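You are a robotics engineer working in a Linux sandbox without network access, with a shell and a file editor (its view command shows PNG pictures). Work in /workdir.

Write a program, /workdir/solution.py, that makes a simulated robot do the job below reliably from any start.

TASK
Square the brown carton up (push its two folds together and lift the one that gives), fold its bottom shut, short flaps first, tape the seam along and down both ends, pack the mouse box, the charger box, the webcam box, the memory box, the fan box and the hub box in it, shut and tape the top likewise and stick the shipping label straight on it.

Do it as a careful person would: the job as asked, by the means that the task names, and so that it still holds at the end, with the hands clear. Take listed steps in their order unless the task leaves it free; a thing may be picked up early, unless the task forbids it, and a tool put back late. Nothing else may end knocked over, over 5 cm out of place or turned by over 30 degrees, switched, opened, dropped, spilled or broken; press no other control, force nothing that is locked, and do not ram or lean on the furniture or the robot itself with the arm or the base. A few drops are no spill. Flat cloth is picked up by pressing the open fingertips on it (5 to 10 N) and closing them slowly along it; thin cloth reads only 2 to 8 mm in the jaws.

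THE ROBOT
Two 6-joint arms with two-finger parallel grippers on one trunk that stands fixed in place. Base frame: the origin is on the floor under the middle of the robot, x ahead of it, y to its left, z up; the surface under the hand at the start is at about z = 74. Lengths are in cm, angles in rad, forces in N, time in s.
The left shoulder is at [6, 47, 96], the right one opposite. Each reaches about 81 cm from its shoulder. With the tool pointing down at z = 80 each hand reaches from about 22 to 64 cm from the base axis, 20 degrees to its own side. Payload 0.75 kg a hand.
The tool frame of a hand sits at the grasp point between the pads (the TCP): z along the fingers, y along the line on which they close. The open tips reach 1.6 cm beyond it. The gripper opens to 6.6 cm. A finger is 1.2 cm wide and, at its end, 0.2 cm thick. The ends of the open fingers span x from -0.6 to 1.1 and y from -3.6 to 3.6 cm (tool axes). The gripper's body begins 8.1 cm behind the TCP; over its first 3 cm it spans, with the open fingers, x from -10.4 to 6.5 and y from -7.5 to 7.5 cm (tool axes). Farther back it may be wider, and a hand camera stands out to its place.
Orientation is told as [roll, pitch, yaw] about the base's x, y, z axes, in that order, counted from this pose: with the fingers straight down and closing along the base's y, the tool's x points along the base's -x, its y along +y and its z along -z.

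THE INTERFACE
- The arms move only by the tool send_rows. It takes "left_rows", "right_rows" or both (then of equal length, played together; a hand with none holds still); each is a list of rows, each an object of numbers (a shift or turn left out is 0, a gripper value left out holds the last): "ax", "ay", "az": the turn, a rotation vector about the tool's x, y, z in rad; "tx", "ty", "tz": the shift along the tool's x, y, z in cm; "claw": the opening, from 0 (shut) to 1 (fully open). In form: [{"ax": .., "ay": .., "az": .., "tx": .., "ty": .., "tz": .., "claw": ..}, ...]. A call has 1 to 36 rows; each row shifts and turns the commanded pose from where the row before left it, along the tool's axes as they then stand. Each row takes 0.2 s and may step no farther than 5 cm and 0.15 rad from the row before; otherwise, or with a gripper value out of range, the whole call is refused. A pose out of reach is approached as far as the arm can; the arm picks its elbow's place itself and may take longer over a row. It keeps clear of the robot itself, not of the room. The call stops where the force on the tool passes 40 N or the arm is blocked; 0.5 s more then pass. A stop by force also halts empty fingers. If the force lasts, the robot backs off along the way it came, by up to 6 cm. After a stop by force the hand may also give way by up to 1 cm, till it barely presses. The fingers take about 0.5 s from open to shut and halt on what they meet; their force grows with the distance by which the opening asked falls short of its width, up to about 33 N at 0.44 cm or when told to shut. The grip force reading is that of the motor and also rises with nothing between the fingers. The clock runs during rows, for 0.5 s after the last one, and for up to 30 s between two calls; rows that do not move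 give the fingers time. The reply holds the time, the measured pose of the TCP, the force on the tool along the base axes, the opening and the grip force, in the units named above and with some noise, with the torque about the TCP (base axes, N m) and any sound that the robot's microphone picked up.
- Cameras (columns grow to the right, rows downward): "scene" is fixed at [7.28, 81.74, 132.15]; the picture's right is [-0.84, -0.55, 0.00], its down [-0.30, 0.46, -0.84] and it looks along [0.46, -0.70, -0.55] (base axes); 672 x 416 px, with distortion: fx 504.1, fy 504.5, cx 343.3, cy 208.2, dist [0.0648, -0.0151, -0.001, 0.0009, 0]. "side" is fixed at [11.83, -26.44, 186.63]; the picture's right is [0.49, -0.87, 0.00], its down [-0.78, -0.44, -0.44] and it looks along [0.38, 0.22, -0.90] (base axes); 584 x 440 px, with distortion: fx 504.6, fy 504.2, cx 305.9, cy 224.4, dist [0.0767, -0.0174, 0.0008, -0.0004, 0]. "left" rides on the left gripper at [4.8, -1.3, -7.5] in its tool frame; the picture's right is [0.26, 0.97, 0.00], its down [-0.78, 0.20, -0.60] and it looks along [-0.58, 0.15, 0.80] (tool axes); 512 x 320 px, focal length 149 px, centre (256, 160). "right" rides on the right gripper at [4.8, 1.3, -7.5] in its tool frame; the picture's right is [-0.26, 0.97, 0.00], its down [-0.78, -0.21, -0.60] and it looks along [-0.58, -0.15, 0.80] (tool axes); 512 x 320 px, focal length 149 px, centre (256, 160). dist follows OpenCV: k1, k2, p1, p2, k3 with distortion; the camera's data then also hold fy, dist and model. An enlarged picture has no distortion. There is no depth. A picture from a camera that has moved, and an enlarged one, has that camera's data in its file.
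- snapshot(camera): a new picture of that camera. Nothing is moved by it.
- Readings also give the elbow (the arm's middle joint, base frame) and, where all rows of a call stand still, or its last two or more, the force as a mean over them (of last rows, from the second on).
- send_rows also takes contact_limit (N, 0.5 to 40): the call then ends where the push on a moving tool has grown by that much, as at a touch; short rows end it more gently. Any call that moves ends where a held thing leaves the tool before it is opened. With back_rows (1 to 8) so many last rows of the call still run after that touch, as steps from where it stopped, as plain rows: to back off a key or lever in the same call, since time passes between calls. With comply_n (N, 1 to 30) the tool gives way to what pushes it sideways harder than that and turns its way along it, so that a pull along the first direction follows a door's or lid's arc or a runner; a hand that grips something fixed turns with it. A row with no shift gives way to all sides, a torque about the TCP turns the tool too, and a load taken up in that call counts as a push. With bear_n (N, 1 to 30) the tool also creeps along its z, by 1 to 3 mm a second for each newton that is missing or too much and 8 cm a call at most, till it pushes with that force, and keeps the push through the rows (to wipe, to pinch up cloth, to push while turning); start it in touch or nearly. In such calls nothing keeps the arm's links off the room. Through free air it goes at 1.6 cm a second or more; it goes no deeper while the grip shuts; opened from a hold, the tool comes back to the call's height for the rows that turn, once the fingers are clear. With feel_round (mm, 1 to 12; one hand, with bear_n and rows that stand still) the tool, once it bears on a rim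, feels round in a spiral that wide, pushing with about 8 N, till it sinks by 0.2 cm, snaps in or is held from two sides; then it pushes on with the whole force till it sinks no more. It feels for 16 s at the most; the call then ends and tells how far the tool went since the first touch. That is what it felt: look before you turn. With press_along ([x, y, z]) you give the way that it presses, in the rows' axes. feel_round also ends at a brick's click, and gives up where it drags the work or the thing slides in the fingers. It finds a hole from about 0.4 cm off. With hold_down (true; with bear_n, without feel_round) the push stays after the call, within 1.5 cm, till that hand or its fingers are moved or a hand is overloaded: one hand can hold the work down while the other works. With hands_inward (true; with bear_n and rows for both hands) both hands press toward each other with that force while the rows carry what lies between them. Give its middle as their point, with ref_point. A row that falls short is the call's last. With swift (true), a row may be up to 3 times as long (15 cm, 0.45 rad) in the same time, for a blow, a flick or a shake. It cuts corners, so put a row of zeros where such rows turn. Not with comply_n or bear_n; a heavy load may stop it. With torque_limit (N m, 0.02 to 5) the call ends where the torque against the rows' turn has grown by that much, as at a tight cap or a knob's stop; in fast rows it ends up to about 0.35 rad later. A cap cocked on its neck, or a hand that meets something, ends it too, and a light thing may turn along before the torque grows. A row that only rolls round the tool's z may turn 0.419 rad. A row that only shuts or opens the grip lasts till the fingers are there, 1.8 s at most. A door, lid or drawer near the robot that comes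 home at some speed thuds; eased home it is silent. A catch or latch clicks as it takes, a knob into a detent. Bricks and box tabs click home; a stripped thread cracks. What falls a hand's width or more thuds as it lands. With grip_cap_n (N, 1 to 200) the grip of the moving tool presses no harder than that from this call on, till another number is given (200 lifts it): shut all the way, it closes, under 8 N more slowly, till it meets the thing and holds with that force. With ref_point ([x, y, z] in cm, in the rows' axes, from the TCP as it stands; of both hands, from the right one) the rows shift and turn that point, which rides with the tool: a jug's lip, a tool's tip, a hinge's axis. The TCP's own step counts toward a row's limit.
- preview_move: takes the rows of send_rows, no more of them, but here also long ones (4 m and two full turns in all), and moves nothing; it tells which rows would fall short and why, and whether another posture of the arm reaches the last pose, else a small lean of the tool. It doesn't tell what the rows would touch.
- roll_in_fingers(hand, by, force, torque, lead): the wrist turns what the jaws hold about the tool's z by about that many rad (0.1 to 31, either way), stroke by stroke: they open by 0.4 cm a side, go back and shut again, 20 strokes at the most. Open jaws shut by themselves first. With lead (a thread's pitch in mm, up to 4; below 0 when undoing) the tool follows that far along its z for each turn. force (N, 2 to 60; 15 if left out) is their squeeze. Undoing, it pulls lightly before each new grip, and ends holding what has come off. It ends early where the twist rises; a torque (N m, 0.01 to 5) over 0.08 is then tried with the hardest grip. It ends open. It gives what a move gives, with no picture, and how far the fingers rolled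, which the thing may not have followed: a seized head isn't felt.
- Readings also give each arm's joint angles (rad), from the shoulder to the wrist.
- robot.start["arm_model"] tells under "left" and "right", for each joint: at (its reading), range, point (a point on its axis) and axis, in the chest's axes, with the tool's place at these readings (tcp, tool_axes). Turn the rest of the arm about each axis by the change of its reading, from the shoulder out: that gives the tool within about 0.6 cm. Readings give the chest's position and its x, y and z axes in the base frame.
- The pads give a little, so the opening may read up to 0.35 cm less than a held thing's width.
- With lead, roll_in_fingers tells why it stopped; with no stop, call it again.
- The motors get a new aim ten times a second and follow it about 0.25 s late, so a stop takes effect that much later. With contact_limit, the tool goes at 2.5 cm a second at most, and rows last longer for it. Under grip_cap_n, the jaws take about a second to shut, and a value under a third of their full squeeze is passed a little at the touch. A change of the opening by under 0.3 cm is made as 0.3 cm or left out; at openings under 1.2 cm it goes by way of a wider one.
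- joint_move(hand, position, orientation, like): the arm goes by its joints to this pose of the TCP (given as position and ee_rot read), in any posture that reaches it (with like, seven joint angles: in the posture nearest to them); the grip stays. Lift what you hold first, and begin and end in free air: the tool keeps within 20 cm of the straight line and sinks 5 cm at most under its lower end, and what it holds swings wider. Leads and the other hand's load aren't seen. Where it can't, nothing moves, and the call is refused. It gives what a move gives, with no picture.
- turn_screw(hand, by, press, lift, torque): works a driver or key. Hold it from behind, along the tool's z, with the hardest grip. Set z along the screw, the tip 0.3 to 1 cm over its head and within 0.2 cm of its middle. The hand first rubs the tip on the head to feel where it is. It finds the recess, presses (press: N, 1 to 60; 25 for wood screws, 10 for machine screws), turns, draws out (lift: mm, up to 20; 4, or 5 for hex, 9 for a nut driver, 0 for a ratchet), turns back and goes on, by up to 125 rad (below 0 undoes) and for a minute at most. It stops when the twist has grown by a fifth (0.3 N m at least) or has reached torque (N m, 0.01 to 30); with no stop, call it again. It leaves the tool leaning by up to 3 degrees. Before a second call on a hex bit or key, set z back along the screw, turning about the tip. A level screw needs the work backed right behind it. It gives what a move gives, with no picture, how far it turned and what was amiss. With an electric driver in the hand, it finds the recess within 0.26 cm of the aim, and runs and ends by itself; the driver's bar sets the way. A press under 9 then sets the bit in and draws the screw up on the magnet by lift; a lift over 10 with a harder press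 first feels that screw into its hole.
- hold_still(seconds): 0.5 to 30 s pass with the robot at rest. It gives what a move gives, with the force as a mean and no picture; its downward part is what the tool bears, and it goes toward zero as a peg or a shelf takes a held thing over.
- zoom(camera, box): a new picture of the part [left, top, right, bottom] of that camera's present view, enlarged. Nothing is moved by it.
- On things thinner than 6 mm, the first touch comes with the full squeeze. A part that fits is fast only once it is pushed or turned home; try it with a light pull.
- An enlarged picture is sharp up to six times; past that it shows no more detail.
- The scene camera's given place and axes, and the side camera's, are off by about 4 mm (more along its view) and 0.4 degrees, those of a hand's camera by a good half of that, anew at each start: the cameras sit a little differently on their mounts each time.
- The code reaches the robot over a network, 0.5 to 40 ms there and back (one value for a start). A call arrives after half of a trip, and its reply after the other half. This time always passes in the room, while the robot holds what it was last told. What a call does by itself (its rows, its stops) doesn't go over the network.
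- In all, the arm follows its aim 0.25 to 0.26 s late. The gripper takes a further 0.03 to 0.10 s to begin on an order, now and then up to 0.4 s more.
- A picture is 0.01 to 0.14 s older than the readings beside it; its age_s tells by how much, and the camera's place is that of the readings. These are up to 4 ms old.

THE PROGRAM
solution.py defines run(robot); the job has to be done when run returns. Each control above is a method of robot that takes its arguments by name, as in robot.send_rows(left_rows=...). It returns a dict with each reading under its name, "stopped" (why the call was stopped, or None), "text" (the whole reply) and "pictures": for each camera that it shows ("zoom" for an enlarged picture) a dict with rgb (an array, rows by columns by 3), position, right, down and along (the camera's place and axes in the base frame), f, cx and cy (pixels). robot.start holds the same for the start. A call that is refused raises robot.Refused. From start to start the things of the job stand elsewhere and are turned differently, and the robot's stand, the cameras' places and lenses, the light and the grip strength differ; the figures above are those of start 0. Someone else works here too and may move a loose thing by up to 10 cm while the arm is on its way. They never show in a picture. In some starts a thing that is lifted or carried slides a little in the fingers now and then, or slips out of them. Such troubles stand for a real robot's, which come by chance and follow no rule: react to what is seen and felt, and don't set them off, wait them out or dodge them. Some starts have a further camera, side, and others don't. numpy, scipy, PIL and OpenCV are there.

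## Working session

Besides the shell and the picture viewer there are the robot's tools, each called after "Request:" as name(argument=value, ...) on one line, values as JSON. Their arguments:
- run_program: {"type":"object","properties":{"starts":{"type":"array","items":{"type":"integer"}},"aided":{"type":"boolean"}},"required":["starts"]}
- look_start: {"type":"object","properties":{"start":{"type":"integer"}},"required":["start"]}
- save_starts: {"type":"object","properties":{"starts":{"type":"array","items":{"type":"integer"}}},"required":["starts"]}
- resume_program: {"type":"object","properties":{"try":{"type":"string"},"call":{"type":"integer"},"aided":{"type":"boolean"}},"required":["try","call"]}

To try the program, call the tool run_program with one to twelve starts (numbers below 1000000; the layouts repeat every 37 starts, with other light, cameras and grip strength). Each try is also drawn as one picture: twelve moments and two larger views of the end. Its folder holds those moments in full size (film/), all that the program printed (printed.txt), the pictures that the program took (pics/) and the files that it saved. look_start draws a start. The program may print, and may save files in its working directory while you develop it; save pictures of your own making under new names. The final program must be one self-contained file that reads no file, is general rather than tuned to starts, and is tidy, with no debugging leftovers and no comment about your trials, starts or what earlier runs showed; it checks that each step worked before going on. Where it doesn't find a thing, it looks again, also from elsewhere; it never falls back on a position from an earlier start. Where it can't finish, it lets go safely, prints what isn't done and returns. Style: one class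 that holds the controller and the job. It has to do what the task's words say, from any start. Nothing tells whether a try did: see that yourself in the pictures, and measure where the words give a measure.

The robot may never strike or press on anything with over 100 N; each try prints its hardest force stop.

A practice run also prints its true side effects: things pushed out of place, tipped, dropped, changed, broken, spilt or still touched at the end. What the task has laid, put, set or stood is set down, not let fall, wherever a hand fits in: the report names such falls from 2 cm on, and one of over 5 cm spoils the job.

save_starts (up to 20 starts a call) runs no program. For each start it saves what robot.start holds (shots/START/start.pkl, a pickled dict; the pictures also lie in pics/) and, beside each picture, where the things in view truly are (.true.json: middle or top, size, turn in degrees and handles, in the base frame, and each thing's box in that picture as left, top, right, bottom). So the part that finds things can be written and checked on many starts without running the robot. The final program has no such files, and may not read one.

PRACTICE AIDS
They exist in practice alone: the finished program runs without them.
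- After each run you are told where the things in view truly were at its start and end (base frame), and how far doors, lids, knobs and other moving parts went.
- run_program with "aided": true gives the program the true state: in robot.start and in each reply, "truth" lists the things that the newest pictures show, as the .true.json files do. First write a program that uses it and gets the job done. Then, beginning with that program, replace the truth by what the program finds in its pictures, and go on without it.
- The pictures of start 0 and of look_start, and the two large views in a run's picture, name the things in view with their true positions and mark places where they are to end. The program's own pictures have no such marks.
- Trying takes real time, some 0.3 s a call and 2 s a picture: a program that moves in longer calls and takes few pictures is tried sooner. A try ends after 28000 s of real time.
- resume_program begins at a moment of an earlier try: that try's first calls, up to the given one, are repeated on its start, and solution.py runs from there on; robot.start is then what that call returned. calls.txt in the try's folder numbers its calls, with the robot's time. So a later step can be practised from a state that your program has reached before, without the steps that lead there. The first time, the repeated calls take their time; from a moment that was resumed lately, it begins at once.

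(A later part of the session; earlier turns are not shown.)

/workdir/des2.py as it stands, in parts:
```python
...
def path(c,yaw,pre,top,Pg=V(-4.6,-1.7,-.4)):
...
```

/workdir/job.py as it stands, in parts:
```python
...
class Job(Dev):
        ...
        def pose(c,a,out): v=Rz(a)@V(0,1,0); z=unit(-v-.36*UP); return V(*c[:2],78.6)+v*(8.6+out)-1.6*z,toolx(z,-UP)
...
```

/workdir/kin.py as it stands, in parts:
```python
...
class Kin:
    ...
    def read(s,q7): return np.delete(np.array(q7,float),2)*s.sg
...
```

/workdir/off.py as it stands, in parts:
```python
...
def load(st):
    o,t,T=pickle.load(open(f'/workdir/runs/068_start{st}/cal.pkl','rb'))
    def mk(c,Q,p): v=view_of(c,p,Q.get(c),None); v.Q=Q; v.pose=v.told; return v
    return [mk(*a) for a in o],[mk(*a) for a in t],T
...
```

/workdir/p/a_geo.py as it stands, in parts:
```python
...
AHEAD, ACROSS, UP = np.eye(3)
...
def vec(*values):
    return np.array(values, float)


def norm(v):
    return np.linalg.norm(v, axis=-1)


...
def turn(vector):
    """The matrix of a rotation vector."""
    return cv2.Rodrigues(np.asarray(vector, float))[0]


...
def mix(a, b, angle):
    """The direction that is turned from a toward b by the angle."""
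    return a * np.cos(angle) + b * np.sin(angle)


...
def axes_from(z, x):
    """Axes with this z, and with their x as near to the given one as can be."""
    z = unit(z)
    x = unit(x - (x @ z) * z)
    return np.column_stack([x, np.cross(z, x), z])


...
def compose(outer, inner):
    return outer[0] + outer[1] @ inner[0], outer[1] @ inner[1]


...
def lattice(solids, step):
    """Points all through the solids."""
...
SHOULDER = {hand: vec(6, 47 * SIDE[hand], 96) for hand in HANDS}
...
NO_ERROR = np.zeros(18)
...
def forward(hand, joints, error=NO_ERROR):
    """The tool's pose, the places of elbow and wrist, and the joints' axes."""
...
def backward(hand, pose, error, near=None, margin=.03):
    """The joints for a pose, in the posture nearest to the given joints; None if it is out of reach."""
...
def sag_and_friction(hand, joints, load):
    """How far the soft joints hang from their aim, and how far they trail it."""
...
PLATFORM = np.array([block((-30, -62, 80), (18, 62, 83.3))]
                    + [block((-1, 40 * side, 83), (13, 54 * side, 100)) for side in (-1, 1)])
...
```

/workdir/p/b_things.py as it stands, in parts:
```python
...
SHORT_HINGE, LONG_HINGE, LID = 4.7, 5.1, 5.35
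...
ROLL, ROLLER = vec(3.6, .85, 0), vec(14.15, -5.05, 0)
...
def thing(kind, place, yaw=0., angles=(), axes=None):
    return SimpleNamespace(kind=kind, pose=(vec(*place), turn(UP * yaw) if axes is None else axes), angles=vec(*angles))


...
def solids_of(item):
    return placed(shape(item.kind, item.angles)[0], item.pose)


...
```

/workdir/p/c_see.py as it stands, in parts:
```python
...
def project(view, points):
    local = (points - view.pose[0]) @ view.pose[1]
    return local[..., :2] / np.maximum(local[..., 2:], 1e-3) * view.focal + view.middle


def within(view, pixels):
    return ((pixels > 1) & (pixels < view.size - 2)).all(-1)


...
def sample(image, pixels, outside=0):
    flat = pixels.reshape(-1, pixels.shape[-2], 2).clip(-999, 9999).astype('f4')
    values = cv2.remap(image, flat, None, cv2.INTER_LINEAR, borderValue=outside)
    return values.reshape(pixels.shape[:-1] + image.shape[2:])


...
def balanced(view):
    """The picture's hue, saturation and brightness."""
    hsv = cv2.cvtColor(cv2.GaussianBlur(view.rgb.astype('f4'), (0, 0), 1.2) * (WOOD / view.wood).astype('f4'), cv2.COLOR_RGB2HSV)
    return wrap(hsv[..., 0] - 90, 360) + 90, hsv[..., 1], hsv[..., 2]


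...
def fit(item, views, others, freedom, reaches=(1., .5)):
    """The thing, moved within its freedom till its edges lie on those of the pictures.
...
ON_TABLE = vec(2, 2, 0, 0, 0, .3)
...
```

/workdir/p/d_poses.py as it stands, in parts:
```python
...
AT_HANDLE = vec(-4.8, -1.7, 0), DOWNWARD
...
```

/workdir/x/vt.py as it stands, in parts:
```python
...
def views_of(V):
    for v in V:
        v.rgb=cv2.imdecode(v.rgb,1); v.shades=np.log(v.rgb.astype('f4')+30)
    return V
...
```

```bash
cd /workdir && ./sl 085_start30 5 v | tail -n +12 | head -60 | cut -c1-190; ./sl 085_start9 16 v | cut -c1-190 | tail -32
```

```text
 236 spot carton tube [38.04 -1.23 87.1] yaw -0.1 [0. 90. 90. 90. 90.] q0.83 c0.45 moved 0.1 | err [0.35 -0.28 0.] -0.1 bab=89 baw=90 frb=90 leb=90 lew=90 rib=90 riw=90 | close_long_flaps:15
 . 237 t418 r [38.8 -18.8 87.2] lag[0.1 -0. 0.3] F[-4. -4. 0.] w4.58 travel:1019 approach:1028 hover:1110
 240 spot gun gun [44.57 -16.68 76.9] yaw -10.5 q0.89 c0.43 moved 1.1 | err [0.47 -0.28 0.] 0.5 tilt 0 | hover:1111 take_gun:1616 tape_seam:1712
 . 241 t420 r [39.7 -17.5 80.8] lag[0.2 -0. -0.1] F[-4. -4. 2.] w4.58 take_gun:1620 tape_seam:1712
 . 242 t421 r [39.3 -17.5 80.8] lag[-0.2 -0.1 -0.1] F[5. 2. -2.] w4.58 settle:927 take_gun:1621 tape_seam:1712
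 . 243 t422 r [39.6 -17.4 81.] lag[0. 0. 0.1] F[-3. -3. 1.] w4.58 settle:927 take_gun:1621 tape_seam:1712
 . 244 t423 r [39.3 -17.6 76.9] lag[-0.2 -0.1 -0.] F[-2. -1. 2.] w4.58 take_gun:1622 tape_seam:1712
 . 245 t424 r [39.3 -17.6 76.9] lag[-0.2 -0.1 -0.] F[-4. -3. 2.] w2.18 grip:901 take_gun:1624 tape_seam:1712
 . 247 t433 r [47.1 -21.2 117.7] lag[0.3 -0.1 -0.1] F[8. 1. -4.] w2.18 T0.12 h5.8 take_gun:1629 tape_seam:1712
 . 248 t436 r [51.1 -1.4 115.2] lag[-0.1 -0.2 0.3] F[-8. -5. -5.] w2.18 T0.14 h3.3 roll:1653 tape_seam:1713
 251 gauge gun slid [0. 0.08 -0.26] [-0.7 2.9 1.] w 2.18 | err [0.54 -0.5 -0.1] -1.6 tilt 93 | gauge_gun:1640 tape_seam:1714
 253 spot carton tube [38.08 -1.25 87.1] yaw -0.2 [0. 90. 90. 90. 90.] q0.87 c0.42 moved 0.0 | err [0.4 -0.3 0.] -0.2 bab=89 baw=90 frb=90 leb=90 lew=90 rib=90 | tape_seam:1715
 . 254 t438 r [52.7 -1.4 108.2] lag[0.1 -0.2 0.5] F[1. -0. -2.] w2.18 T0.08 h-3.6 roll:1653 tape_end:1669 tape_seam:1716
 . 255 t439 r [52.5 -1.2 107.6] lag[-0.1 0.1 -0.2] F[1. 1. -2.] w2.18 T0.17 h-4.3 settle:927 tape_end:1670 tape_seam:1716
 . 256 t440 r [51.6 -1.4 107.3] lag[0.4 -0.2 -0.4] F[12. 4. -5.] w2.18 T-0.33 h-4.6 tape_end:1673 tape_seam:1716
 . 257 t441 r [51.5 -1.4 107.4] lag[0.4 -0.2 -0.3] F[12. 5. -6.] w2.31 T-0.65 h-4.3 tape_end:1680 tape_seam:1716
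 . 258 t442 r [51.5 -1.4 107.5] lag[0.5 -0.2 -0.3] F[11. 4. -5.] w2.37 T-0.70 h-4.1 tape_end:1680 tape_seam:1716
 259 heard: rip
 . 259 t442 r [51.5 -1.4 107.4] lag[0.6 -0.2 -0.3] F[12. 5. -4.] w2.44 T-0.76 h-3.9 tape_end:1680 tape_seam:1716
 . 260 t443 r [51.6 -1.5 107.5] lag[0.6 -0.3 -0.3] F[13. 4. -5.] w2.51 T-0.82 h-3.7 tape_end:1680 tape_seam:1716
 . 261 t444 r [51.5 -1.5 107.5] lag[0.6 -0.3 -0.2] F[14. 4. -5.] w2.57 T-0.87 h-3.5 tape_end:1680 tape_seam:1716
 . 262 t445 r [51.4 -1.6 107.6] lag[0.6 -0.3 -0.2] F[13. 3. -5.] w2.63 T-0.94 h-3.3 tape_end:1680 tape_seam:1716
 265 gauge gun slid [0.48 0.15 -0.15] [0.1 0.7 0.5] w 2.63 | err [0.59 -0.42 -0.13] -1.9 tilt 91 | gauge_gun:1640 tape_end:1681 tape_seam:1716
 . 266 t446 r [51.4 -1.6 107.7] lag[0.6 -0.4 -0.4] F[6. 0. -9.] w2.65 T-0.79 h-4.7 tape_end:1684 tape_seam:1716
 267 heard: rip, rip
 . 267 t449 r [51.5 -1.5 111.2] lag[0.7 -0.3 -0.5] F[5. 0. -8.] w2.65 T-0.68 h-1.1 tape_end:1684 tape_seam:1716
 . 268 t451 r [52.7 -1.2 113.5] lag[0.1 -0. 0.3] F[-10. -5. -4.] w2.18 T0.16 h1.6 tape_end:1688 tape_seam:1716
 271 gauge gun slid [0.2 0.05 -0.1] [0.3 1.2 1.2] w 2.18 | err [0.54 -0.34 -0.08] -1.6 tilt 92 | gauge_gun:1640 tape_end:1689 tape_seam:1716
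 . 272 t453 r [48. -1.2 115.1] lag[0.2 0. -0.5] F[9. 5. -3.] w2.18 T0.10 h2.5 roll:1653 tape_seam:1717
 273 heard: rip
 . 273 t455 r [47.7 -1.2 113.6] lag[-0. 0.1 1.3] F[1. 0. 3.] w2.18 T0.09 h1.0 roll:1653 tape_seam:1718
 274 heard: rip, rip
 . 274 t457 r [43.1 -1.5 113.6] lag[0.3 -0.2 1.7] F[6. 3. 3.] w2.18 T-0.03 h1.2 roll:1653 tape_seam:1720
 . 275 t460 l [36.4 5.3 93.1] lag[0.3 -0.3 1.8] F[-2. 1. 14.] w0.00 tape_seam:1721
 276 heard: rip, rip, rip
 . 276 t465 r [27.1 -1.4 113.7] lag[0.1 -0.2 1.9] F[4. 3. 4.] w2.18 T-0.02 h1.3 roll:1653 tape_seam:1722
 . 277 t468 r [22.1 -1.2 114.1] lag[0.1 0. 0.1] F[5. 6. -4.] w2.18 T0.14 h1.6 roll:1653 tape_seam:1724
 . 278 t469 r [15.5 -1.1 111.2] lag[0.2 0.1 0.2] F[3. 6. -6.] w2.18 T0.21 h0.5 roll:1653 tape_seam:1725
ERROR 5 278 RuntimeError('a pose is out of reach') ['tape_seam:1726', 'tape_end:1669', 'roll:1653', 'move_gun:1632', 'move:958']
RECOVER 278
 279 heard: snap
 . 279 t474 r [46.6 -21.1 118.9] lag[-0.1 0.1 0.5] F[-6. 0. -6.] w2.18 T0.11 h6.4 put_gun_back:1644 recover:1818 recover:1952
 282 gauge gun slid [0.43 -0.1 0.06] [0.1 -0.4 -0.7] w 2.18 | err [0.43 -0.4 -0.24] -1.5 tilt 90 | gauge_gun:1640 put_gun_back:1645 recover:1818
 . 284 t483 r [38.6 -17.4 77.6] lag[0.3 -0. 0.7] F[1. -1. 2.] w2.18 T0.04 h-14.9 put_gun_back:1646 recover:1818 recover:1952
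 . 285 t484 r [38.4 -17.5 77.2] lag[0.2 -0.1 0.3] F[1. 0. 1.] w4.58 grip:901 release:909 put_gun_back:1647
 . 286 t486 r [38.3 -17.3 89.] lag[0.1 0.1 0.1] F[-0. 0. -4.] w4.58 put_gun_back:1649 recover:1818 recover:1952
 289 spot gun gun [44.82 -16.95 76.9] yaw -7.7 q0.93 c0.43 moved 0.4 | err [0.42 -0.25 0.] 0.3 tilt 0 | put_gun_back:1650 recover:1818 recover:1952
 . 290 t491 l [36.5 5.1 93.8] lag[0.4 -0.5 2.5] F[-2. 1. 19.] w1.61 grip:901 release:909 recover:1822
 . 291 t492 l [36.2 10.1 96.8] lag[0.1 0.3 -0.2] F[6. -4. -4.] w2.02 back_off:1811 recover:1823 recover:1952
 . 292 t496 l [29.4 53.5 106.4] lag[-0. -0. -0.3] F[1. 0. -4.] w2.00 travel:1019 park:1032 recover:1824
 . 293 t499 r [28.7 -55.3 107.2] lag[0.3 -0.3 0.4] F[5. -1. 2.] w4.58 travel:1019 park:1032 recover:1824
 295 MISS carton tube [36.13 -0.94 87.1] yaw 3.9 [3. 65. 91. 69. 95.] q0.43 c0.21 moved 2.0 | err [5.51 -46.19 -3.5] -17.1 bab=90 baw=90 frb=90 frt=1 leb=90 lew=90 rib=90 riw=90 | recover:18
 297 MISS carton tube [33.06 -27.04 87.1] yaw -89.8 [2. 89. 60. 94. 94.] q0.52 c0.16 moved 26.3 | err [-5.68 -80.33 -3.6] -20.8 bab=90 baw=90 frb=90 leb=90 lew=90 rib=90 riw=90 | recover:182
 . 306 t518 l [50.8 38.6 102.9] lag[0.1 0.1 0.] F[2. 1. 1.] w1.99 travel:1019 look_around:1065 recover:1826
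 . 310 t529 l [31.1 33.5 101.] lag[0.1 -0.1 0.2] F[3. -4. 0.] w2.00 travel:1019 look_around:1065 recover:1826
 . 313 t535 l [46. 2.2 104.5] lag[0.3 -0. 0.3] F[-6. 13. -4.] w2.00 travel:1019 look_around:1065 recover:1826
 . 316 t541 l [45.2 34.6 95.8] lag[0.2 0.1 0.] F[9. 0. -1.] w2.00 travel:1019 look_around:1065 recover:1826
 . 319 t546 l [29.7 53.9 106.8] lag[0.3 0.3 0.1] F[7. 1. 3.] w2.00 travel:1019 park:1032 look_around:1068
 . 322 t552 r [48.7 -35.5 101.1] lag[0.3 -0.1 0.2] F[0. -1. 2.] w4.58 travel:1019 look_around:1065 recover:1826
 . 326 t564 r [31.2 -31.8 102.7] lag[0.2 -0.1 0.1] F[2. 4. 0.] w4.58 travel:1019 look_around:1065 recover:1826
 . 633 t944 r [51.7 -0.2 99.1] lag[0.3 -0.2 -0.6] F[14. 4. -7.] w2.25 T-0.82 h-4.6 tape_end:1680 tape_seam:1716
 . 634 t944 r [51.7 -0.2 99.2] lag[0.3 -0.2 -0.5] F[14. 5. -7.] w2.28 T-0.91 h-4.4 tape_end:1680 tape_seam:1716
 637 gauge gun slid [0.2 0.07 0.01] [-0.4 0.2 0.8] w 2.28 | err [-0.29 0.18 -0.19] -1.0 tilt 90 | gauge_gun:1640 tape_end:1681 tape_seam:1716
 . 638 t946 r [51.8 -0.2 99.4] lag[0.4 -0.2 -0.7] F[8. 2. -8.] w2.28 T-0.67 h-4.7 tape_end:1684 tape_seam:1716
 639 heard: rip, rip
 . 639 t949 r [51.8 -0.2 103.1] lag[0.5 -0.1 -0.6] F[5. 0. -8.] w2.28 T-0.64 h-0.9 tape_end:1684 tape_seam:1716
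 . 640 t950 r [52.8 0.1 105.4] lag[-0.1 0.1 0.1] F[-10. -4. -4.] w2.16 T0.20 h1.3 tape_end:1688 tape_seam:1716
 643 gauge gun slid [-0.04 0.1 0.04] [0.3 0.6 0.4] w 2.16 | err [-0.24 0.1 -0.19] 2.6 tilt 91 | gauge_gun:1640 tape_end:1689 tape_seam:1716
 644 heard: rip
 STOPPED 644 stopped in row 6 (right hand): the arm was blocked; the commanded pose is now the measured one
 . 644 t952 r [51.3 0.3 100.3] lag[0. 0. 0.] F[-5. -2. -4.] w2.19 T-0.05 h-3.7 roll:1653 tape_seam:1717
ERROR 16 644 RuntimeError('the arm stopped short (stopped in row 6 (right hand): the arm was blocked; the commanded pose is now the measured one)') ['tape_seam:1717', 'roll:1653', 'move_gun:
RECOVER 644
 645 heard: snap
 STOPPED 645 stopped in row 4 (right hand): the arm was blocked; the commanded pose is now the measured one
 . 645 t954 r [51.8 -3.5 97.2] lag[0. 0. 0.] F[-6. -3. -4.] w2.22 T-0.06 h-6.7 put_gun_back:1644 recover:1818 recover:1952
ERROR rec 645 RuntimeError('the arm stopped short (stopped in row 4 (right hand): the arm was blocked; the commanded pose is now the measured one)') ['recover:1818', 'put_gun_back:1644', 'mo
RECOVER 645
 . 646 t958 r [46.3 -20.1 119.5] lag[-0.5 -0.2 1.7] F[0. 1. -7.] w2.16 T0.17 h15.5 put_gun_back:1644 recover:1818 recover:1952
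 649 gauge gun slid [0.14 0.03 -0.31] [0. 2.7 1.3] w 2.16 | err [-0.19 0.16 -0.04] -0.6 tilt 95 | gauge_gun:1640 put_gun_back:1645 recover:1818
 . 651 t967 r [47.2 -16.8 78.8] lag[0.7 1. 1.9] F[-5. -5. -3.] w2.16 T0.46 h-5.2 put_gun_back:1646 recover:1818 recover:1952
 . 652 t968 r [47.4 -16.8 78.6] lag[0.9 1.1 1.7] F[-6. -4. 1.] w4.56 grip:901 release:909 put_gun_back:1647
 . 653 t970 r [46.8 -17.3 90.3] lag[0.3 0.6 1.4] F[0. 1. -3.] w4.56 put_gun_back:1649 recover:1818 recover:1952
 656 spot gun gun [53.24 -15.52 76.9] yaw 1.9 q0.94 c0.65 moved 1.6 | err [-0.26 0.28 0.] -0.1 tilt 0 | put_gun_back:1650 recover:1818 recover:1952
 . 657 t972 l [36.2 -0.9 86.2] lag[0.4 -1.3 3.] F[-0. -1. 4.] w1.92 grip:901 release:909 recover:1822
 . 658 t973 l [36.4 4.1 91.8] lag[0.6 -0.4 2.9] F[6. -7. 1.] w1.95 back_off:1811 recover:1823 recover:1952
 . 659 t978 l [27.9 55.3 106.] lag[-0.3 0.6 -0.6] F[4. 1. 1.] w2.01 travel:1019 park:1032 recover:1824
 . 660 t981 r [28.1 -53.7 106.5] lag[-0.3 0.2 -0.1] F[5. -0. 2.] w4.56 travel:1019 park:1032 recover:1824
 663 spot carton crate [38.06 1.69 79.2] yaw -5.8 [-1. 88. 85. 88. 84.] q0.71 c0.52 moved 2.0 | err [-0.27 0.27 0.] 0.2 bab=90 bat=44 baw=91 frb=90 frt=29 leb=90 let=89 lew=89 | recover:1826
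 665 spot gun gun [53.24 -15.51 76.9] yaw 1.9 q0.79 c0.40 moved 0.0 | | recover:1826 recover:1952 <module>:74
 667 spot feeder feeder [47.03 -32.5 81.5] yaw 5.3 q0.85 c0.82 moved 0.0 | err [-0.27 0.2 0.] 0.3 | recover:1826 recover:1952 <module>:74
END call 667 t 982 real 673
```

```bash
cd /workdir && cat px; cat > x/q4.py <<'EOF'
import glob,pickle,sys
exec(''.join(open(f).read() for f in sorted(glob.glob('/workdir/p/[a-z]_*.py'))))
np.set_printoptions(precision=2,suppress=True,linewidth=170)
print(PLATFORM[:,:2])
def rolling(along, height, tilt,skew=0):
    axes = turn(UP * skew) @ axes_from(-ACROSS, mix(-UP, AHEAD, np.radians(tilt)))
    return vec(along, 0, LID + height) - axes @ ROLLER, axes
for x,y in (38,-1),(38,-6),(37,-6),(38,-9),(37,-9):
  for z in 87.1,79.2:
    o='%s %s z%s '%(x,y,z)
    for tilt,skew in (62,.046),(56,.046),(56,.09),(62,.09):
        p=compose(compose((vec(x,y,z),np.eye(3)),rolling(-13.3,-2.5,tilt,skew)),AT_HANDLE)
        q=backward(RIGHT,p,NO_ERROR,vec(1,0,2,2.9,1,0),margin=-1); o+=' q4 %.3f q5 %.2f'%(q[3],q[4])
    for tilt in 6,10,14:
        p=compose(compose((vec(x,y,z),np.eye(3)),rolling(13.3,-2.5,tilt,0)),AT_HANDLE)
        q=backward(RIGHT,p,NO_ERROR,vec(1,0,2,2.,1,0),margin=-1); _,el,wr,_=forward(RIGHT,q); S=SHOULDER[RIGHT]
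        o+=' | T%.1f sag%.3f'%(1.53*norm((wr-S)[:2])+.85*norm((p[0]-S)[:2]),sag_and_friction(RIGHT,q,4.4)[0][1])
    print(o)
import os
for r in sorted(glob.glob('runs/08[35]_*')):
    if os.path.exists(r+'/s1.pkl'):
        d=pickle.load(open(r+'/s1.pkl','rb'))[0]; print(r,np.degrees(d['error'][RIGHT][:6]),d.get('wood_end'))
EOF
python3 x/q4.py; sed -n 200,247p p/a_geo.py; ./sl 085_start30 2 | cut -c1-150; ./sl 085_start30 3 v| cut -c1-150
```

```text
#!/bin/bash
cd /workdir; f=$1; shift; PYTHONPATH=$PYTHONPATH:/workdir python3 x/$f.py "$@"
[[[ -6.     0.    81.65]
  [ 24.    62.     1.65]]

 [[  6.   -47.    91.5 ]
  [  7.     7.     8.5 ]]

 [[  6.    47.    91.5 ]
  [  7.     7.     8.5 ]]]
38 -1 z87.1  q4 2.866 q5 0.94 q4 2.789 q5 0.88 q4 2.687 q5 0.91 q4 2.766 q5 0.96 | T137.4 sag0.040 | T134.8 sag0.040 | T132.3 sag0.039
38 -1 z79.2  q4 2.908 q5 1.24 q4 2.849 q5 1.18 q4 2.761 q5 1.20 q4 2.821 q5 1.26 | T137.4 sag0.041 | T134.8 sag0.040 | T132.3 sag0.039
38 -6 z87.1  q4 2.825 q5 0.98 q4 2.733 q5 0.92 q4 2.623 q5 0.95 q4 2.715 q5 1.00 | T131.1 sag0.038 | T128.4 sag0.038 | T125.7 sag0.037
38 -6 z79.2  q4 2.873 q5 1.35 q4 2.804 q5 1.28 q4 2.709 q5 1.30 q4 2.777 q5 1.37 | T131.1 sag0.039 | T128.4 sag0.038 | T125.7 sag0.037
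37 -6 z87.1  q4 2.881 q5 0.98 q4 2.790 q5 0.91 q4 2.677 q5 0.94 q4 2.771 q5 1.00 | T129.1 sag0.038 | T126.4 sag0.037 | T123.7 sag0.036
37 -6 z79.2  q4 2.921 q5 1.35 q4 2.853 q5 1.28 q4 2.757 q5 1.30 q4 2.826 q5 1.37 | T129.1 sag0.038 | T126.4 sag0.037 | T123.7 sag0.037
38 -9 z87.1  q4 2.785 q5 1.00 q4 2.681 q5 0.94 q4 2.563 q5 0.97 q4 2.666 q5 1.03 | T127.7 sag0.037 | T124.9 sag0.037 | T122.1 sag0.036
38 -9 z79.2  q4 2.840 q5 1.42 q4 2.764 q5 1.34 q4 2.661 q5 1.36 q4 2.736 q5 1.44 | T127.7 sag0.038 | T124.9 sag0.037 | T122.1 sag0.036
37 -9 z87.1  q4 2.849 q5 0.99 q4 2.744 q5 0.93 q4 2.623 q5 0.95 q4 2.729 q5 1.01 | T125.6 sag0.037 | T122.8 sag0.036 | T120.0 sag0.035
37 -9 z79.2  q4 2.895 q5 1.43 q4 2.818 q5 1.34 q4 2.715 q5 1.36 q4 2.792 q5 1.44 | T125.6 sag0.037 | T122.8 sag0.036 | T120.0 sag0.036
runs/083_start0 [ 0.22  0.31 -0.07 -0.81 -0.03 -1.58] None
runs/083_start2 [-0.23  0.47  0.01  2.08 -2.59 -1.97] None
runs/083_start5 [ 0.21  0.3  -0.27  0.1  -0.25  0.11] None
runs/083_start8 [-0.81 -0.03  0.36  2.28  1.4  -1.8 ] None
runs/085_start0 [ 0.25  0.34 -0.07 -0.8  -0.03 -1.55] 62.0
runs/085_start2 [-0.22  0.4   0.04  2.09 -2.58 -1.92] 70.0
runs/085_start30 [ 1.33  0.05 -0.01 -5.54  0.19 -1.78] 74.0
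runs/085_start5 [ 0.16  0.39 -0.33  0.09 -0.23  0.08] 56.0
runs/085_start9 [ 0.16  0.02  0.16 -0.28 -0.32  2.2 ] 74.0
    end = (base @ turn(UP * heading(wrist)) @ turn(ACROSS * (lower - np.pi / 2))).T @ pose[1] @ FLANGE.T
    roll, pitch = np.arctan2(end[1, 0], -end[2, 0]), np.arccos(np.clip(end[0, 0], -1, 1))
    spin = np.arctan2(end[0, 1], end[0, 2])
    postures = [vec(heading(wrist), upper, lower - upper, *rest) - error[:6]
                for rest in ((roll, pitch, spin), (wrap(roll + np.pi), -pitch, wrap(spin + np.pi)))]
    joints = postures[0]
    if near is not None:
        for posture in postures:
            posture[3::2] = near[3::2] + wrap(posture[3::2] - near[3::2])
        joints = min(postures, key=lambda posture: np.abs(posture - near).sum())
    return joints if (joints > LOWEST + margin).all() and (joints < HIGHEST - margin).all() else None


def sag_and_friction(hand, joints, load):
    """How far the soft joints hang from their aim, and how far they trail it."""
    (tool, axes), elbow, wrist, spins = forward(hand, joints)
    pivots = np.array([SHOULDER[hand], SHOULDER[hand], elbow, wrist, wrist, wrist])

    def levers(point):
        return (np.cross(UP, point - pivots) * spins).sum(1) / 30

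    gripper = levers(wrist + 8 * axes[:, 2])
    weight = gripper[1] + levers(wrist)[1] + .7 * levers(elbow)[1]
    sag = np.radians([0, .2 + .31 * weight, .35, 2.2 * gripper[3], .9 * gripper[4], 0])
    friction = np.radians([.22, .48 + .15 * weight, .48, .27, .3, .22])
    return sag + load * levers(tool) * vec(0, 1, 1, 3, 3, 0) * .0015, friction


HAND_BODY = np.array([block((-3.5, -7.5, -11), (2.5, 7.5, -7.5)), block((-11, -2.2, -14.5), (-5.5, 2.2, -9.7)),
                      block((-6, -3, -23), (3, 3, -11)), block((4, -2.5, -8.7), (6.3, 2.5, -6.6))])
PLATFORM = np.array([block((-30, -62, 80), (18, 62, 83.3))]
                    + [block((-1, 40 * side, 83), (13, 54 * side, 100)) for side in (-1, 1)])


def finger_solids(opening):
    """The tapering fingers as steps, in the tool's axes."""
    return np.array([block((-.6 - .29 * back, side * opening / 2, TIP - back - 1.1),
                           (.6 + .29 * back, side * (opening / 2 + .25 + .27 * back), TIP - back + .9))
                     for side in (-1, 1) for back in (.9, 2.9, 4.9, 6.9)])


def arm_solids(hand, joints, error, opening):
    pose, elbow, wrist, axes = forward(hand, joints, error)
    links = [block((-4, -4, -4), (4, 4, norm(end - start) + 3), (start, axes_from(end - start, axes[1])))
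             for start, end in ((SHOULDER[hand], elbow), (elbow, wrist))]
    return np.vstack([links, placed(np.vstack([HAND_BODY, finger_solids(opening)]), pose)])


STEP 2 square the carton up call 106 t 182 real 144
 112 spot carton lying [45.62 17.06 74.] yaw -92.4 [88. 0. 0. 0. 0.] q0.69 c0.54 moved 0.2 | err [0.42 -0.24 -0.2] -0.4 bab=0 bat=0 baw=178 frb=0 frt=
 120 spot carton lying [44.8 23.8 74.] yaw -100.5 [88. 0. 0. 0. 0.] q0.68 c0.51 moved 0.5 | err [0.5 -0.3 -0.2] -0.5 bab=0 baw=178 frb=0 leb=0 lew=2 r
 126 spot carton lying [44.95 23.74 74.] yaw -100.4 [88. 0. 0. 0. 0.] q0.73 c0.57 moved 0.2 | err [0.65 -0.36 -0.2] -0.4 bab=0 bat=0 baw=178 leb=0 let
 141 spot carton lying [45.49 15.49 74.] yaw -100.2 [63. 0. 0. 0. 0.] q0.71 c0.52 moved 1.3 | err [0.49 -0.21 -0.2] -0.2 bab=0 bat=0 baw=152 leb=0 let
 145 spot carton lying [45.47 15.49 74.] yaw -100.5 [63. 0. 0. 0. 0.] q0.77 c0.44 moved 0.0 | err [0.47 -0.21 -0.2] -0.5 bab=0 bat=0 baw=152 frb=0 leb
 156 spot carton lying [47.51 17.09 74.] yaw -98.5 [-1. 0. 0. 0. 0.] q0.82 c0.46 moved 2.6 | err [0.51 -0.21 -0.2] -0.5 bab=0 baw=89 frb=0 frt=0 leb=-
STEP 3 stand it up call 156 t 268 real 199
 . 157 t276 l [29.5 53.5 106.7] lag[0.1 -0. 0.1] F[0. -0. -4.] w0.00 travel:1019 park:1032 stand_up:1457
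 . 158 t283 r [30.7 12.5 91.7] lag[-0. -0. 0.] F[-2. -6. 2.] w5.01 travel:1019 approach:1028 hover:1110
 161 spot carton tube [47.56 17.22 82.35] yaw -98.4 [-1. 0. 0. 0. 0.] q0.80 c0.47 moved 0.0 | err [0.55 -0.19 -0.] -0.4 bab=0 bat=0 baw=89 frb=0 leb=-
 . 162 t285 r [33. 13.5 91.4] lag[-0. -0.1 0.2] F[-2. -7. 2.] w5.01 pinch:1440 stand_up:1458
 . 163 t286 r [33.2 13.7 91.] lag[0.2 0.1 -0.2] F[-2. -7. 2.] w5.01 settle:927 pinch:1441 stand_up:1458
 . 164 t287 r [32.7 13.5 90.8] lag[-0.3 -0.1 -0.3] F[2. 8. -3.] w5.01 settle:927 pinch:1441 stand_up:1458
 . 165 t288 r [33.2 13.6 91.5] lag[0.2 0. 0.3] F[-1. -0. -3.] w5.01 settle:927 pinch:1441 stand_up:1458
 . 166 t289 r [35.8 15. 90.9] lag[0.1 0. 0.4] F[-2. -8. 2.] w5.01 pinch:1442 stand_up:1458
 . 167 t290 r [35.8 15. 90.7] lag[0.1 0.1 0.2] F[-3. -8. 2.] w0.26 grip:901 pinch:1443 stand_up:1458
 . 168 t296 r [46.7 -0.8 102.3] lag[0.3 -0.1 -0.3] F[-8. -7. -5.] w0.26 carry_tube:1453 stand_up:1461
 . 169 t297 r [46.8 -0.8 98.4] lag[0.3 -0.1 -0.2] F[9. 7. 1.] w0.26 carry_tube:1454 stand_up:1461
 . 170 t299 r [46.7 -0.8 98.2] lag[0.2 -0.1 -0.4] F[9. 7. 1.] w4.60 grip:901 release:909 let_go_of_flap:1449
 . 171 t300 r [46.6 -4.2 103.3] lag[0.1 -0.1 -0.3] F[1. 1. -2.] w4.60 let_go_of_flap:1450 stand_up:1463
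 174 spot carton tube [38.72 3.82 87.1] yaw -90.3 [4. 0. 0. 0. 0.] q0.85 c0.37 moved 0.6 | err [0.39 -0.32 0.] -0.3 bab=0 bat=0 baw=94 frb=0 leb=-0 le
```

View /workdir/runs/085_start30/film.png

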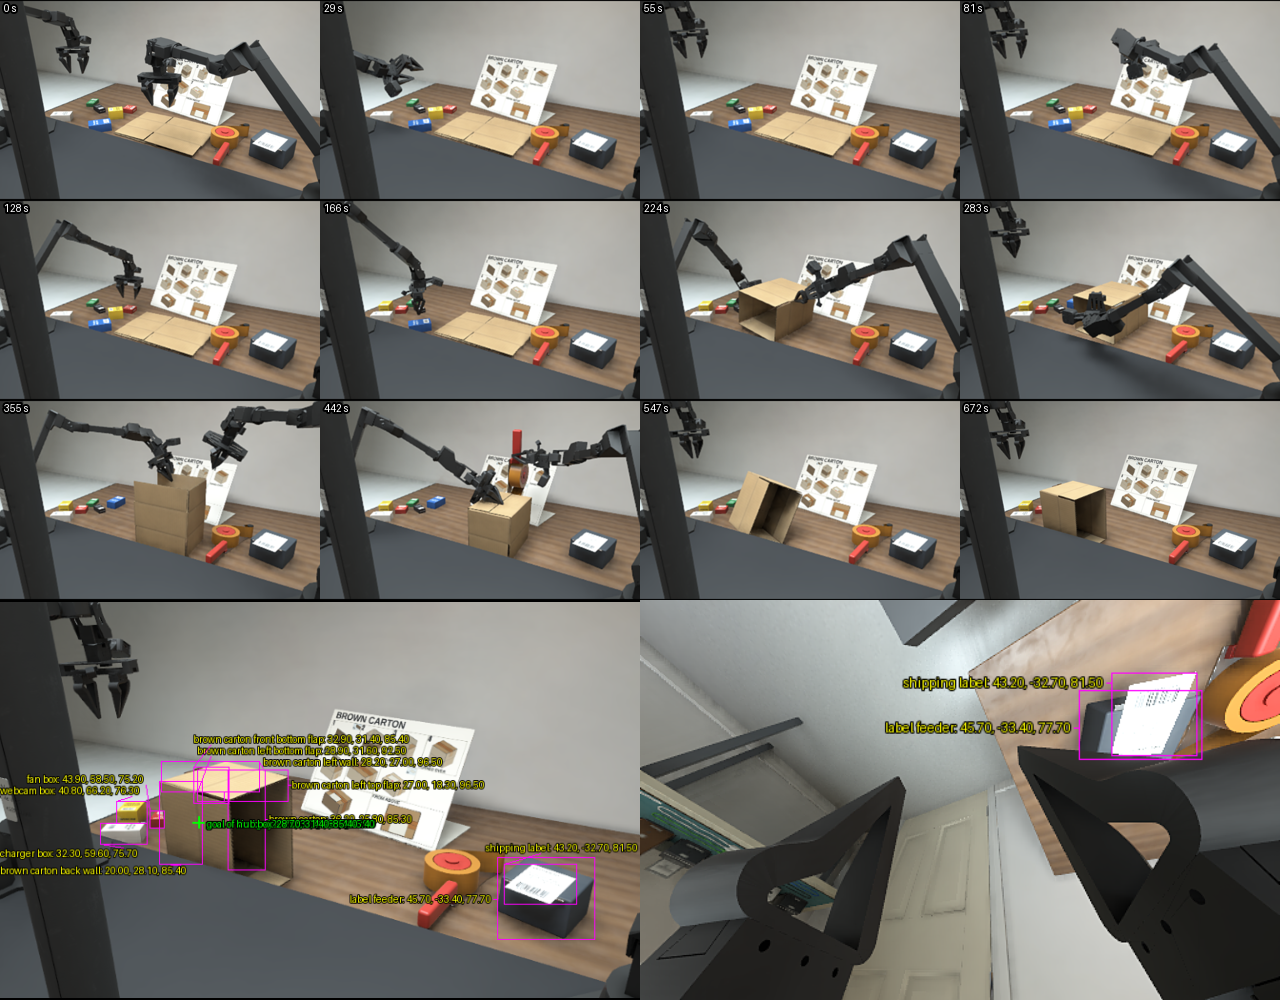

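```bash
cd /workdir && cat x/vt.py; head -c 600 runs/085_start2/calls.txt; ls runs/085_start3 | head -20
```

```text
"""./px vt RUNGLOB PATTERN [shift]: replays saved spot calls"""
from off import *
def views_of(V):
    for v in V:
        v.rgb=cv2.imdecode(v.rgb,1); v.shades=np.log(v.rgb.astype('f4')+30)
    return V
def error(name,m,T):
    k={'gun':'red tape gun','feeder':'shipping label','label':'shipping label','carton':'brown carton'}.get(name,name+' box')
    if k not in T: return None
    t=T[k]; c=m.pose[0]; a=0
    if name=='carton':
        if m.kind!='lying': c=min([compose(m.pose,(s*HALF_WIDTH*mix(ACROSS,AHEAD,m.angles[0])+s*.15*ACROSS,np.eye(3)))[0] for s in (1,-1)],key=lambda c:norm(c-t['centre']))
        w=T.get('brown carton left wall'); a=abs(90-w['now'])-abs(np.degrees(m.angles[0])) if w else 0
    return norm((c-t['centre'])[:2]),np.degrees(wrap(heading(m.pose[1][:,0])-np.radians(t['yaw']),SQUARE)),a
def freedom_of(item,loose):
    axes=np.abs(item.pose[1].T); return np.r_[axes@ON_TABLE[:3],axes@ON_TABLE[3:],[.1*(i in loose) for i in range(len(item.angles))]]
if sys.argv[0].endswith('vt.py'):
    shift=float(sys.argv[3]) if len(sys.argv)>3 else 0; rng=np.random.default_rng(1); R=[]; t0=time.time()
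    for f in sorted(glob.glob(f'runs/{sys.argv[1]}/f*_{sys.argv[2]}.pkl')):
        if 'held' in f: continue
        name,item,V,a,others,T=pickle.load(open(f,'rb')); V=views_of(V); half,loose=(list(a)+[None,()][len(a):])[:2]
        if shift:
            if half is not None: continue
            item=thing(item.kind,item.pose[0]+shift*mix(AHEAD,ACROSS,rng.uniform(0,7)),0,item.angles,turn(UP*rng.uniform(-.5,.5))@item.pose[1])
        m=best_match(item,V,others,freedom_of(item,loose),half)
        e=error(name,m,T) if m else None
        if e is None: continue
        good=e[0]<.8 and abs(e[1])<3.5 and abs(e[2])<4; R.append((name in BOXES,good,m.quality,m.colour))
        if (good and (m.quality+m.colour<1.3)) or (not good and (m.quality+m.colour>.9 or not shift)): print(f[5:-4],'good' if good else 'BAD','q%.2f c%.2f'%(m.quality,m.colour),np.round(e,1),half or '')
    R=np.array(R); print(len(R),'good',R[:,1].sum(),'%.0fs'%(time.time()-t0))
1 0.8 s joint_move
2 1.5 s joint_move
3 3.5 s send_rows
4 7.6 s send_rows
5 7.6 s zoom
6 7.7 s zoom
7 7.7 s zoom
8 7.7 s zoom
9 7.7 s zoom
10 7.8 s zoom
11 8.8 s hold_still
12 8.8 s zoom
13 14.4 s send_rows
14 15.4 s hold_still
15 15.4 s zoom
16 22.8 s send_rows
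17 23.8 s hold_still
18 23.8 s zoom
19 28.9 s send_rows
20 30.0 s hold_still
21 30.0 s zoom
22 34.3 s send_rows
23 35.3 s hold_still
24 35.4 s zoom
25 40.7 s send_rows
26 41.7 s hold_still
27 41.7 s zoom
28 47.9 s send_rows
29 48.9 s hold_still
30 48.9 s zoom
31 54.7 s send_rows
32 55.7 s hold_still
33 55.7 s zoom
34 61.3 s send_rows
3calls.txt
e124.pkl
e52.pkl
f0052_hub.pkl
f0060_carton.jpg
f0060_carton.pkl
f0062_gun.jpg
f0062_gun.pkl
f0064_feeder.jpg
f0064_feeder.pkl
f0066_mouse.jpg
f0066_mouse.pkl
f0068_webcam.jpg
f0068_webcam.pkl
f0070_memory.jpg
f0070_memory.pkl
f0072_fan.jpg
f0072_fan.pkl
f0074_charger.jpg
f0074_charger.pkl
```

View /workdir/shots/3/pics/000_side.png

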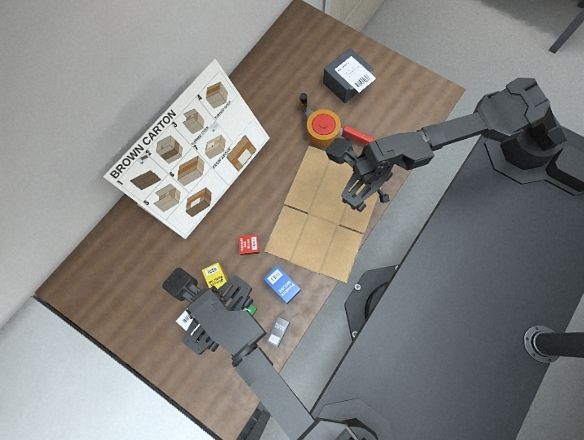

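```bash
cd /workdir && cat off.py; cat > x/hub.py <<'EOF'
from off import *
sys.path.insert(0,'x')
from vt import *
name,item,V,a,others,T=pickle.load(open(sys.argv[1],'rb')); V=views_of(V)
t=T['hub box']; it=thing('hub',t['centre'],np.radians(t['yaw']+90))
m=max((fit(thing('hub',t['centre'],np.radians(t['yaw']+k)),V,others,ON_TABLE) for k in (0,90)),key=lambda m:m.quality); print(m.quality)
ims=[]
for v in V:
    p=project(v,m.pose[0])
    if not within(v,p): continue
    top=lattice(solids_of(m)-0,1); top=top[top[:,2]>76.3]; H=np.dstack(balanced(v)); c=sample(H,project(v,top)[None])[0]
    w=sample(H,project(v,m.pose[0]+vec(6,0,-1.2))[None,None])[0,0]
    print(v.camera,np.percentile(c,(25,50,75),axis=0).T.round(2).tolist(),'wood',w,v.wood)
    r=int(8*v.focal/norm(m.pose[0]-v.pose[0])); x,y=p.astype(int); im=np.pad(v.rgb,((r,r),(r,r),(0,0)))[y:y+2*r,x:x+2*r]; ims.append(cv2.resize(im,(200,200))[...,::-1])
cv2.imwrite('v/m.png',np.hstack(ims))
EOF
./px hub runs/085_start3/f0052_hub.pkl
```

```text
"""offline helpers: load parts, captured views"""
import pickle,sys,time,glob
exec(''.join(open(f).read() for f in sorted(glob.glob('/workdir/p/[abc]_*.py'))))
np.set_printoptions(precision=2,suppress=True,linewidth=170)
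STARTS=[0,1,2,3,4,7,15,19,23,29,33,36]
def load(st):
    o,t,T=pickle.load(open(f'/workdir/runs/068_start{st}/cal.pkl','rb'))
    def mk(c,Q,p): v=view_of(c,p,Q.get(c),None); v.Q=Q; v.pose=v.told; return v
    return [mk(*a) for a in o],[mk(*a) for a in t],T
def hide(views,E):
    for v in views:
        v.pose=camera_pose(v,E[v.camera]); v.hidden=np.vstack([PLATFORM]+[grown(arm_solids(h,v.Q[h],E[h],6.6),.3) for h in HANDS])
def true_things(T):
    out={}
    for n in BOXES:
        t=T[n+' box']; out[n]=thing(n,t['centre'],np.radians(t['yaw']+90*(t['size'][1]>t['size'][0])))
    if 'red tape gun' in T: t=T['red tape gun']; out['gun']=thing('gun',t['centre'],np.radians(t['yaw']))
    t=T['shipping label']; out['feeder']=thing('feeder',t['centre'],np.radians(t['yaw']+90))
    y=np.radians(T['brown carton inside']['yaw']); c=vec(*T['brown carton left wall']['centre'])+3*mix(AHEAD,ACROSS,y)
    out['carton']=thing('lying',at_height(T.get('brown carton',{'centre':c})['centre'],74),y,(np.radians(88),0,0,0,0))
    return out
def draw(v,items,w=None,hidden=False):
    im=v.rgb[...,::-1].copy()
    if hidden: im[shadow(v,v.hidden)]//=2
    for it in items:
        e=world_edges(it); m=edge_marks(v,e,solids_of(it),.5)
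        if m:
            for a,b in project(v,e[m.index]): cv2.line(im,tuple((a*16).astype(int).tolist()),tuple((b*16).astype(int).tolist()),(255,0,255),1,cv2.LINE_AA,4)
    return cv2.resize(im,(w,int(w*.7)),interpolation=cv2.INTER_AREA) if w else im
def sheet(ims,cols):
    while len(ims)%cols: ims.append(ims[0]*0)
    cv2.imwrite('/workdir/v/m.png',np.vstack([np.hstack(ims[i:i+cols]) for i in range(0,len(ims),cols)]))
def wood(V,Ts=()):
    G=grid(vec(50,0,TABLE),17,60,2).reshape(-1,3); W={}
    for v in V: px=project(v,G); W.setdefault(v.camera,[]).append(sample(v.rgb,px[None])[0][within(v,px)&~crossed(v.pose[0],G,v.hidden)])
    for v in list(V)+list(Ts): v.wood=np.median(np.vstack(W[v.camera]),0)
NONE=np.zeros((0,5,3))
def survey(V):
    I={}; oth=lambda:np.vstack([NONE]+[solids_of(i) for i in I.values()])
    I['carton']=best_match(thing('lying',(40,8,74),-np.pi/2,(np.radians(88),0,0,0,0)),V,oth(),np.r_[ON_TABLE,np.zeros(5)],np.radians(np.arange(-60,61,8)),(22,25))
    I['gun']=best_match(thing('gun',(44,-32,76.9)),V,oth(),ON_TABLE,ALL_ROUND,(20,28))
    I['feeder']=best_match(thing('feeder',(52,-46,81.5)),V,oth(),ON_TABLE,HALF_ROUND,(26,24))
    for n in ('mouse','webcam','memory','fan','charger','hub'): I[n]=best_match(thing(n,(50,22,74+BOXES[n][2]/2)),V,oth(),ON_TABLE,HALF_ROUND,(28,46))
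    return I
def errs(I,T):
    s=''
    for n,t in true_things(T).items():
        i=I[n]; d=i.pose[0]-t.pose[0]; a=np.degrees(wrap(heading(i.pose[1][:,0])-heading(t.pose[1][:,0]),np.pi if n in BOXES else 2*np.pi))
        s+=' %s %.1f %.1f %.0f q%.0f c%.0f|'%(n[:3],d[0],d[1],a,100*i.quality,100*getattr(i,'colour',0))
    return s
def kept(pat):
    f=sorted(glob.glob('/workdir/runs/'+pat))[0]; name,item,V,a,others,T=pickle.load(open(f,'rb'))
    for v in V: v.rgb=cv2.imdecode(v.rgb,1); v.shades=np.log(v.rgb.astype('f4')+30)
    return name,item,V,a,others,T
0.9340013862475978
scene [[30.09, 60.05, 111.8], [0.03, 0.05, 0.19], [0.24, 0.3, 0.41]] wood [28.99  0.36  0.45] [141.  117.5  98. ]
side [[51.55, 59.83, 121.46], [0.04, 0.05, 0.06], [0.42, 0.6, 0.69]] wood [30.11  0.22  0.53] [147. 126. 108.]
left [[27.27, 53.76, 133.69], [0.03, 0.06, 0.16], [0.23, 0.32, 0.37]] wood [28.63  0.34  0.43] [143. 120.  99.]
left [[27.46, 60.94, 196.68], [0.04, 0.07, 0.19], [0.21, 0.31, 0.4]] wood [29.08  0.38  0.44] [143. 120.  99.]
left [[103.06, 131.78, 150.42], [0.03, 0.04, 0.05], [0.18, 0.19, 0.2]] wood [27.16  0.13  0.23] [143. 120.  99.]
left [[30.99, 37.94, 76.74], [0.07, 0.19, 0.38], [0.12, 0.13, 0.21]] wood [32.37  0.42  0.17] [143. 120.  99.]
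left [[0.0, 32.37, 122.52], [0.0, 0.02, 0.03], [0.0, 0.53, 0.61]] wood [31.63  0.17  0.56] [143. 120.  99.]
right [[29.54, 46.57, 135.71], [0.04, 0.11, 0.2], [0.37, 0.41, 0.47]] wood [218.68   0.4    0.59] [171. 137. 108.]
right [[28.46, 31.27, 108.71], [0.07, 0.1, 0.21], [0.08, 0.08, 0.11]] wood [213.95   0.43   0.67] [171. 137. 108.]
```

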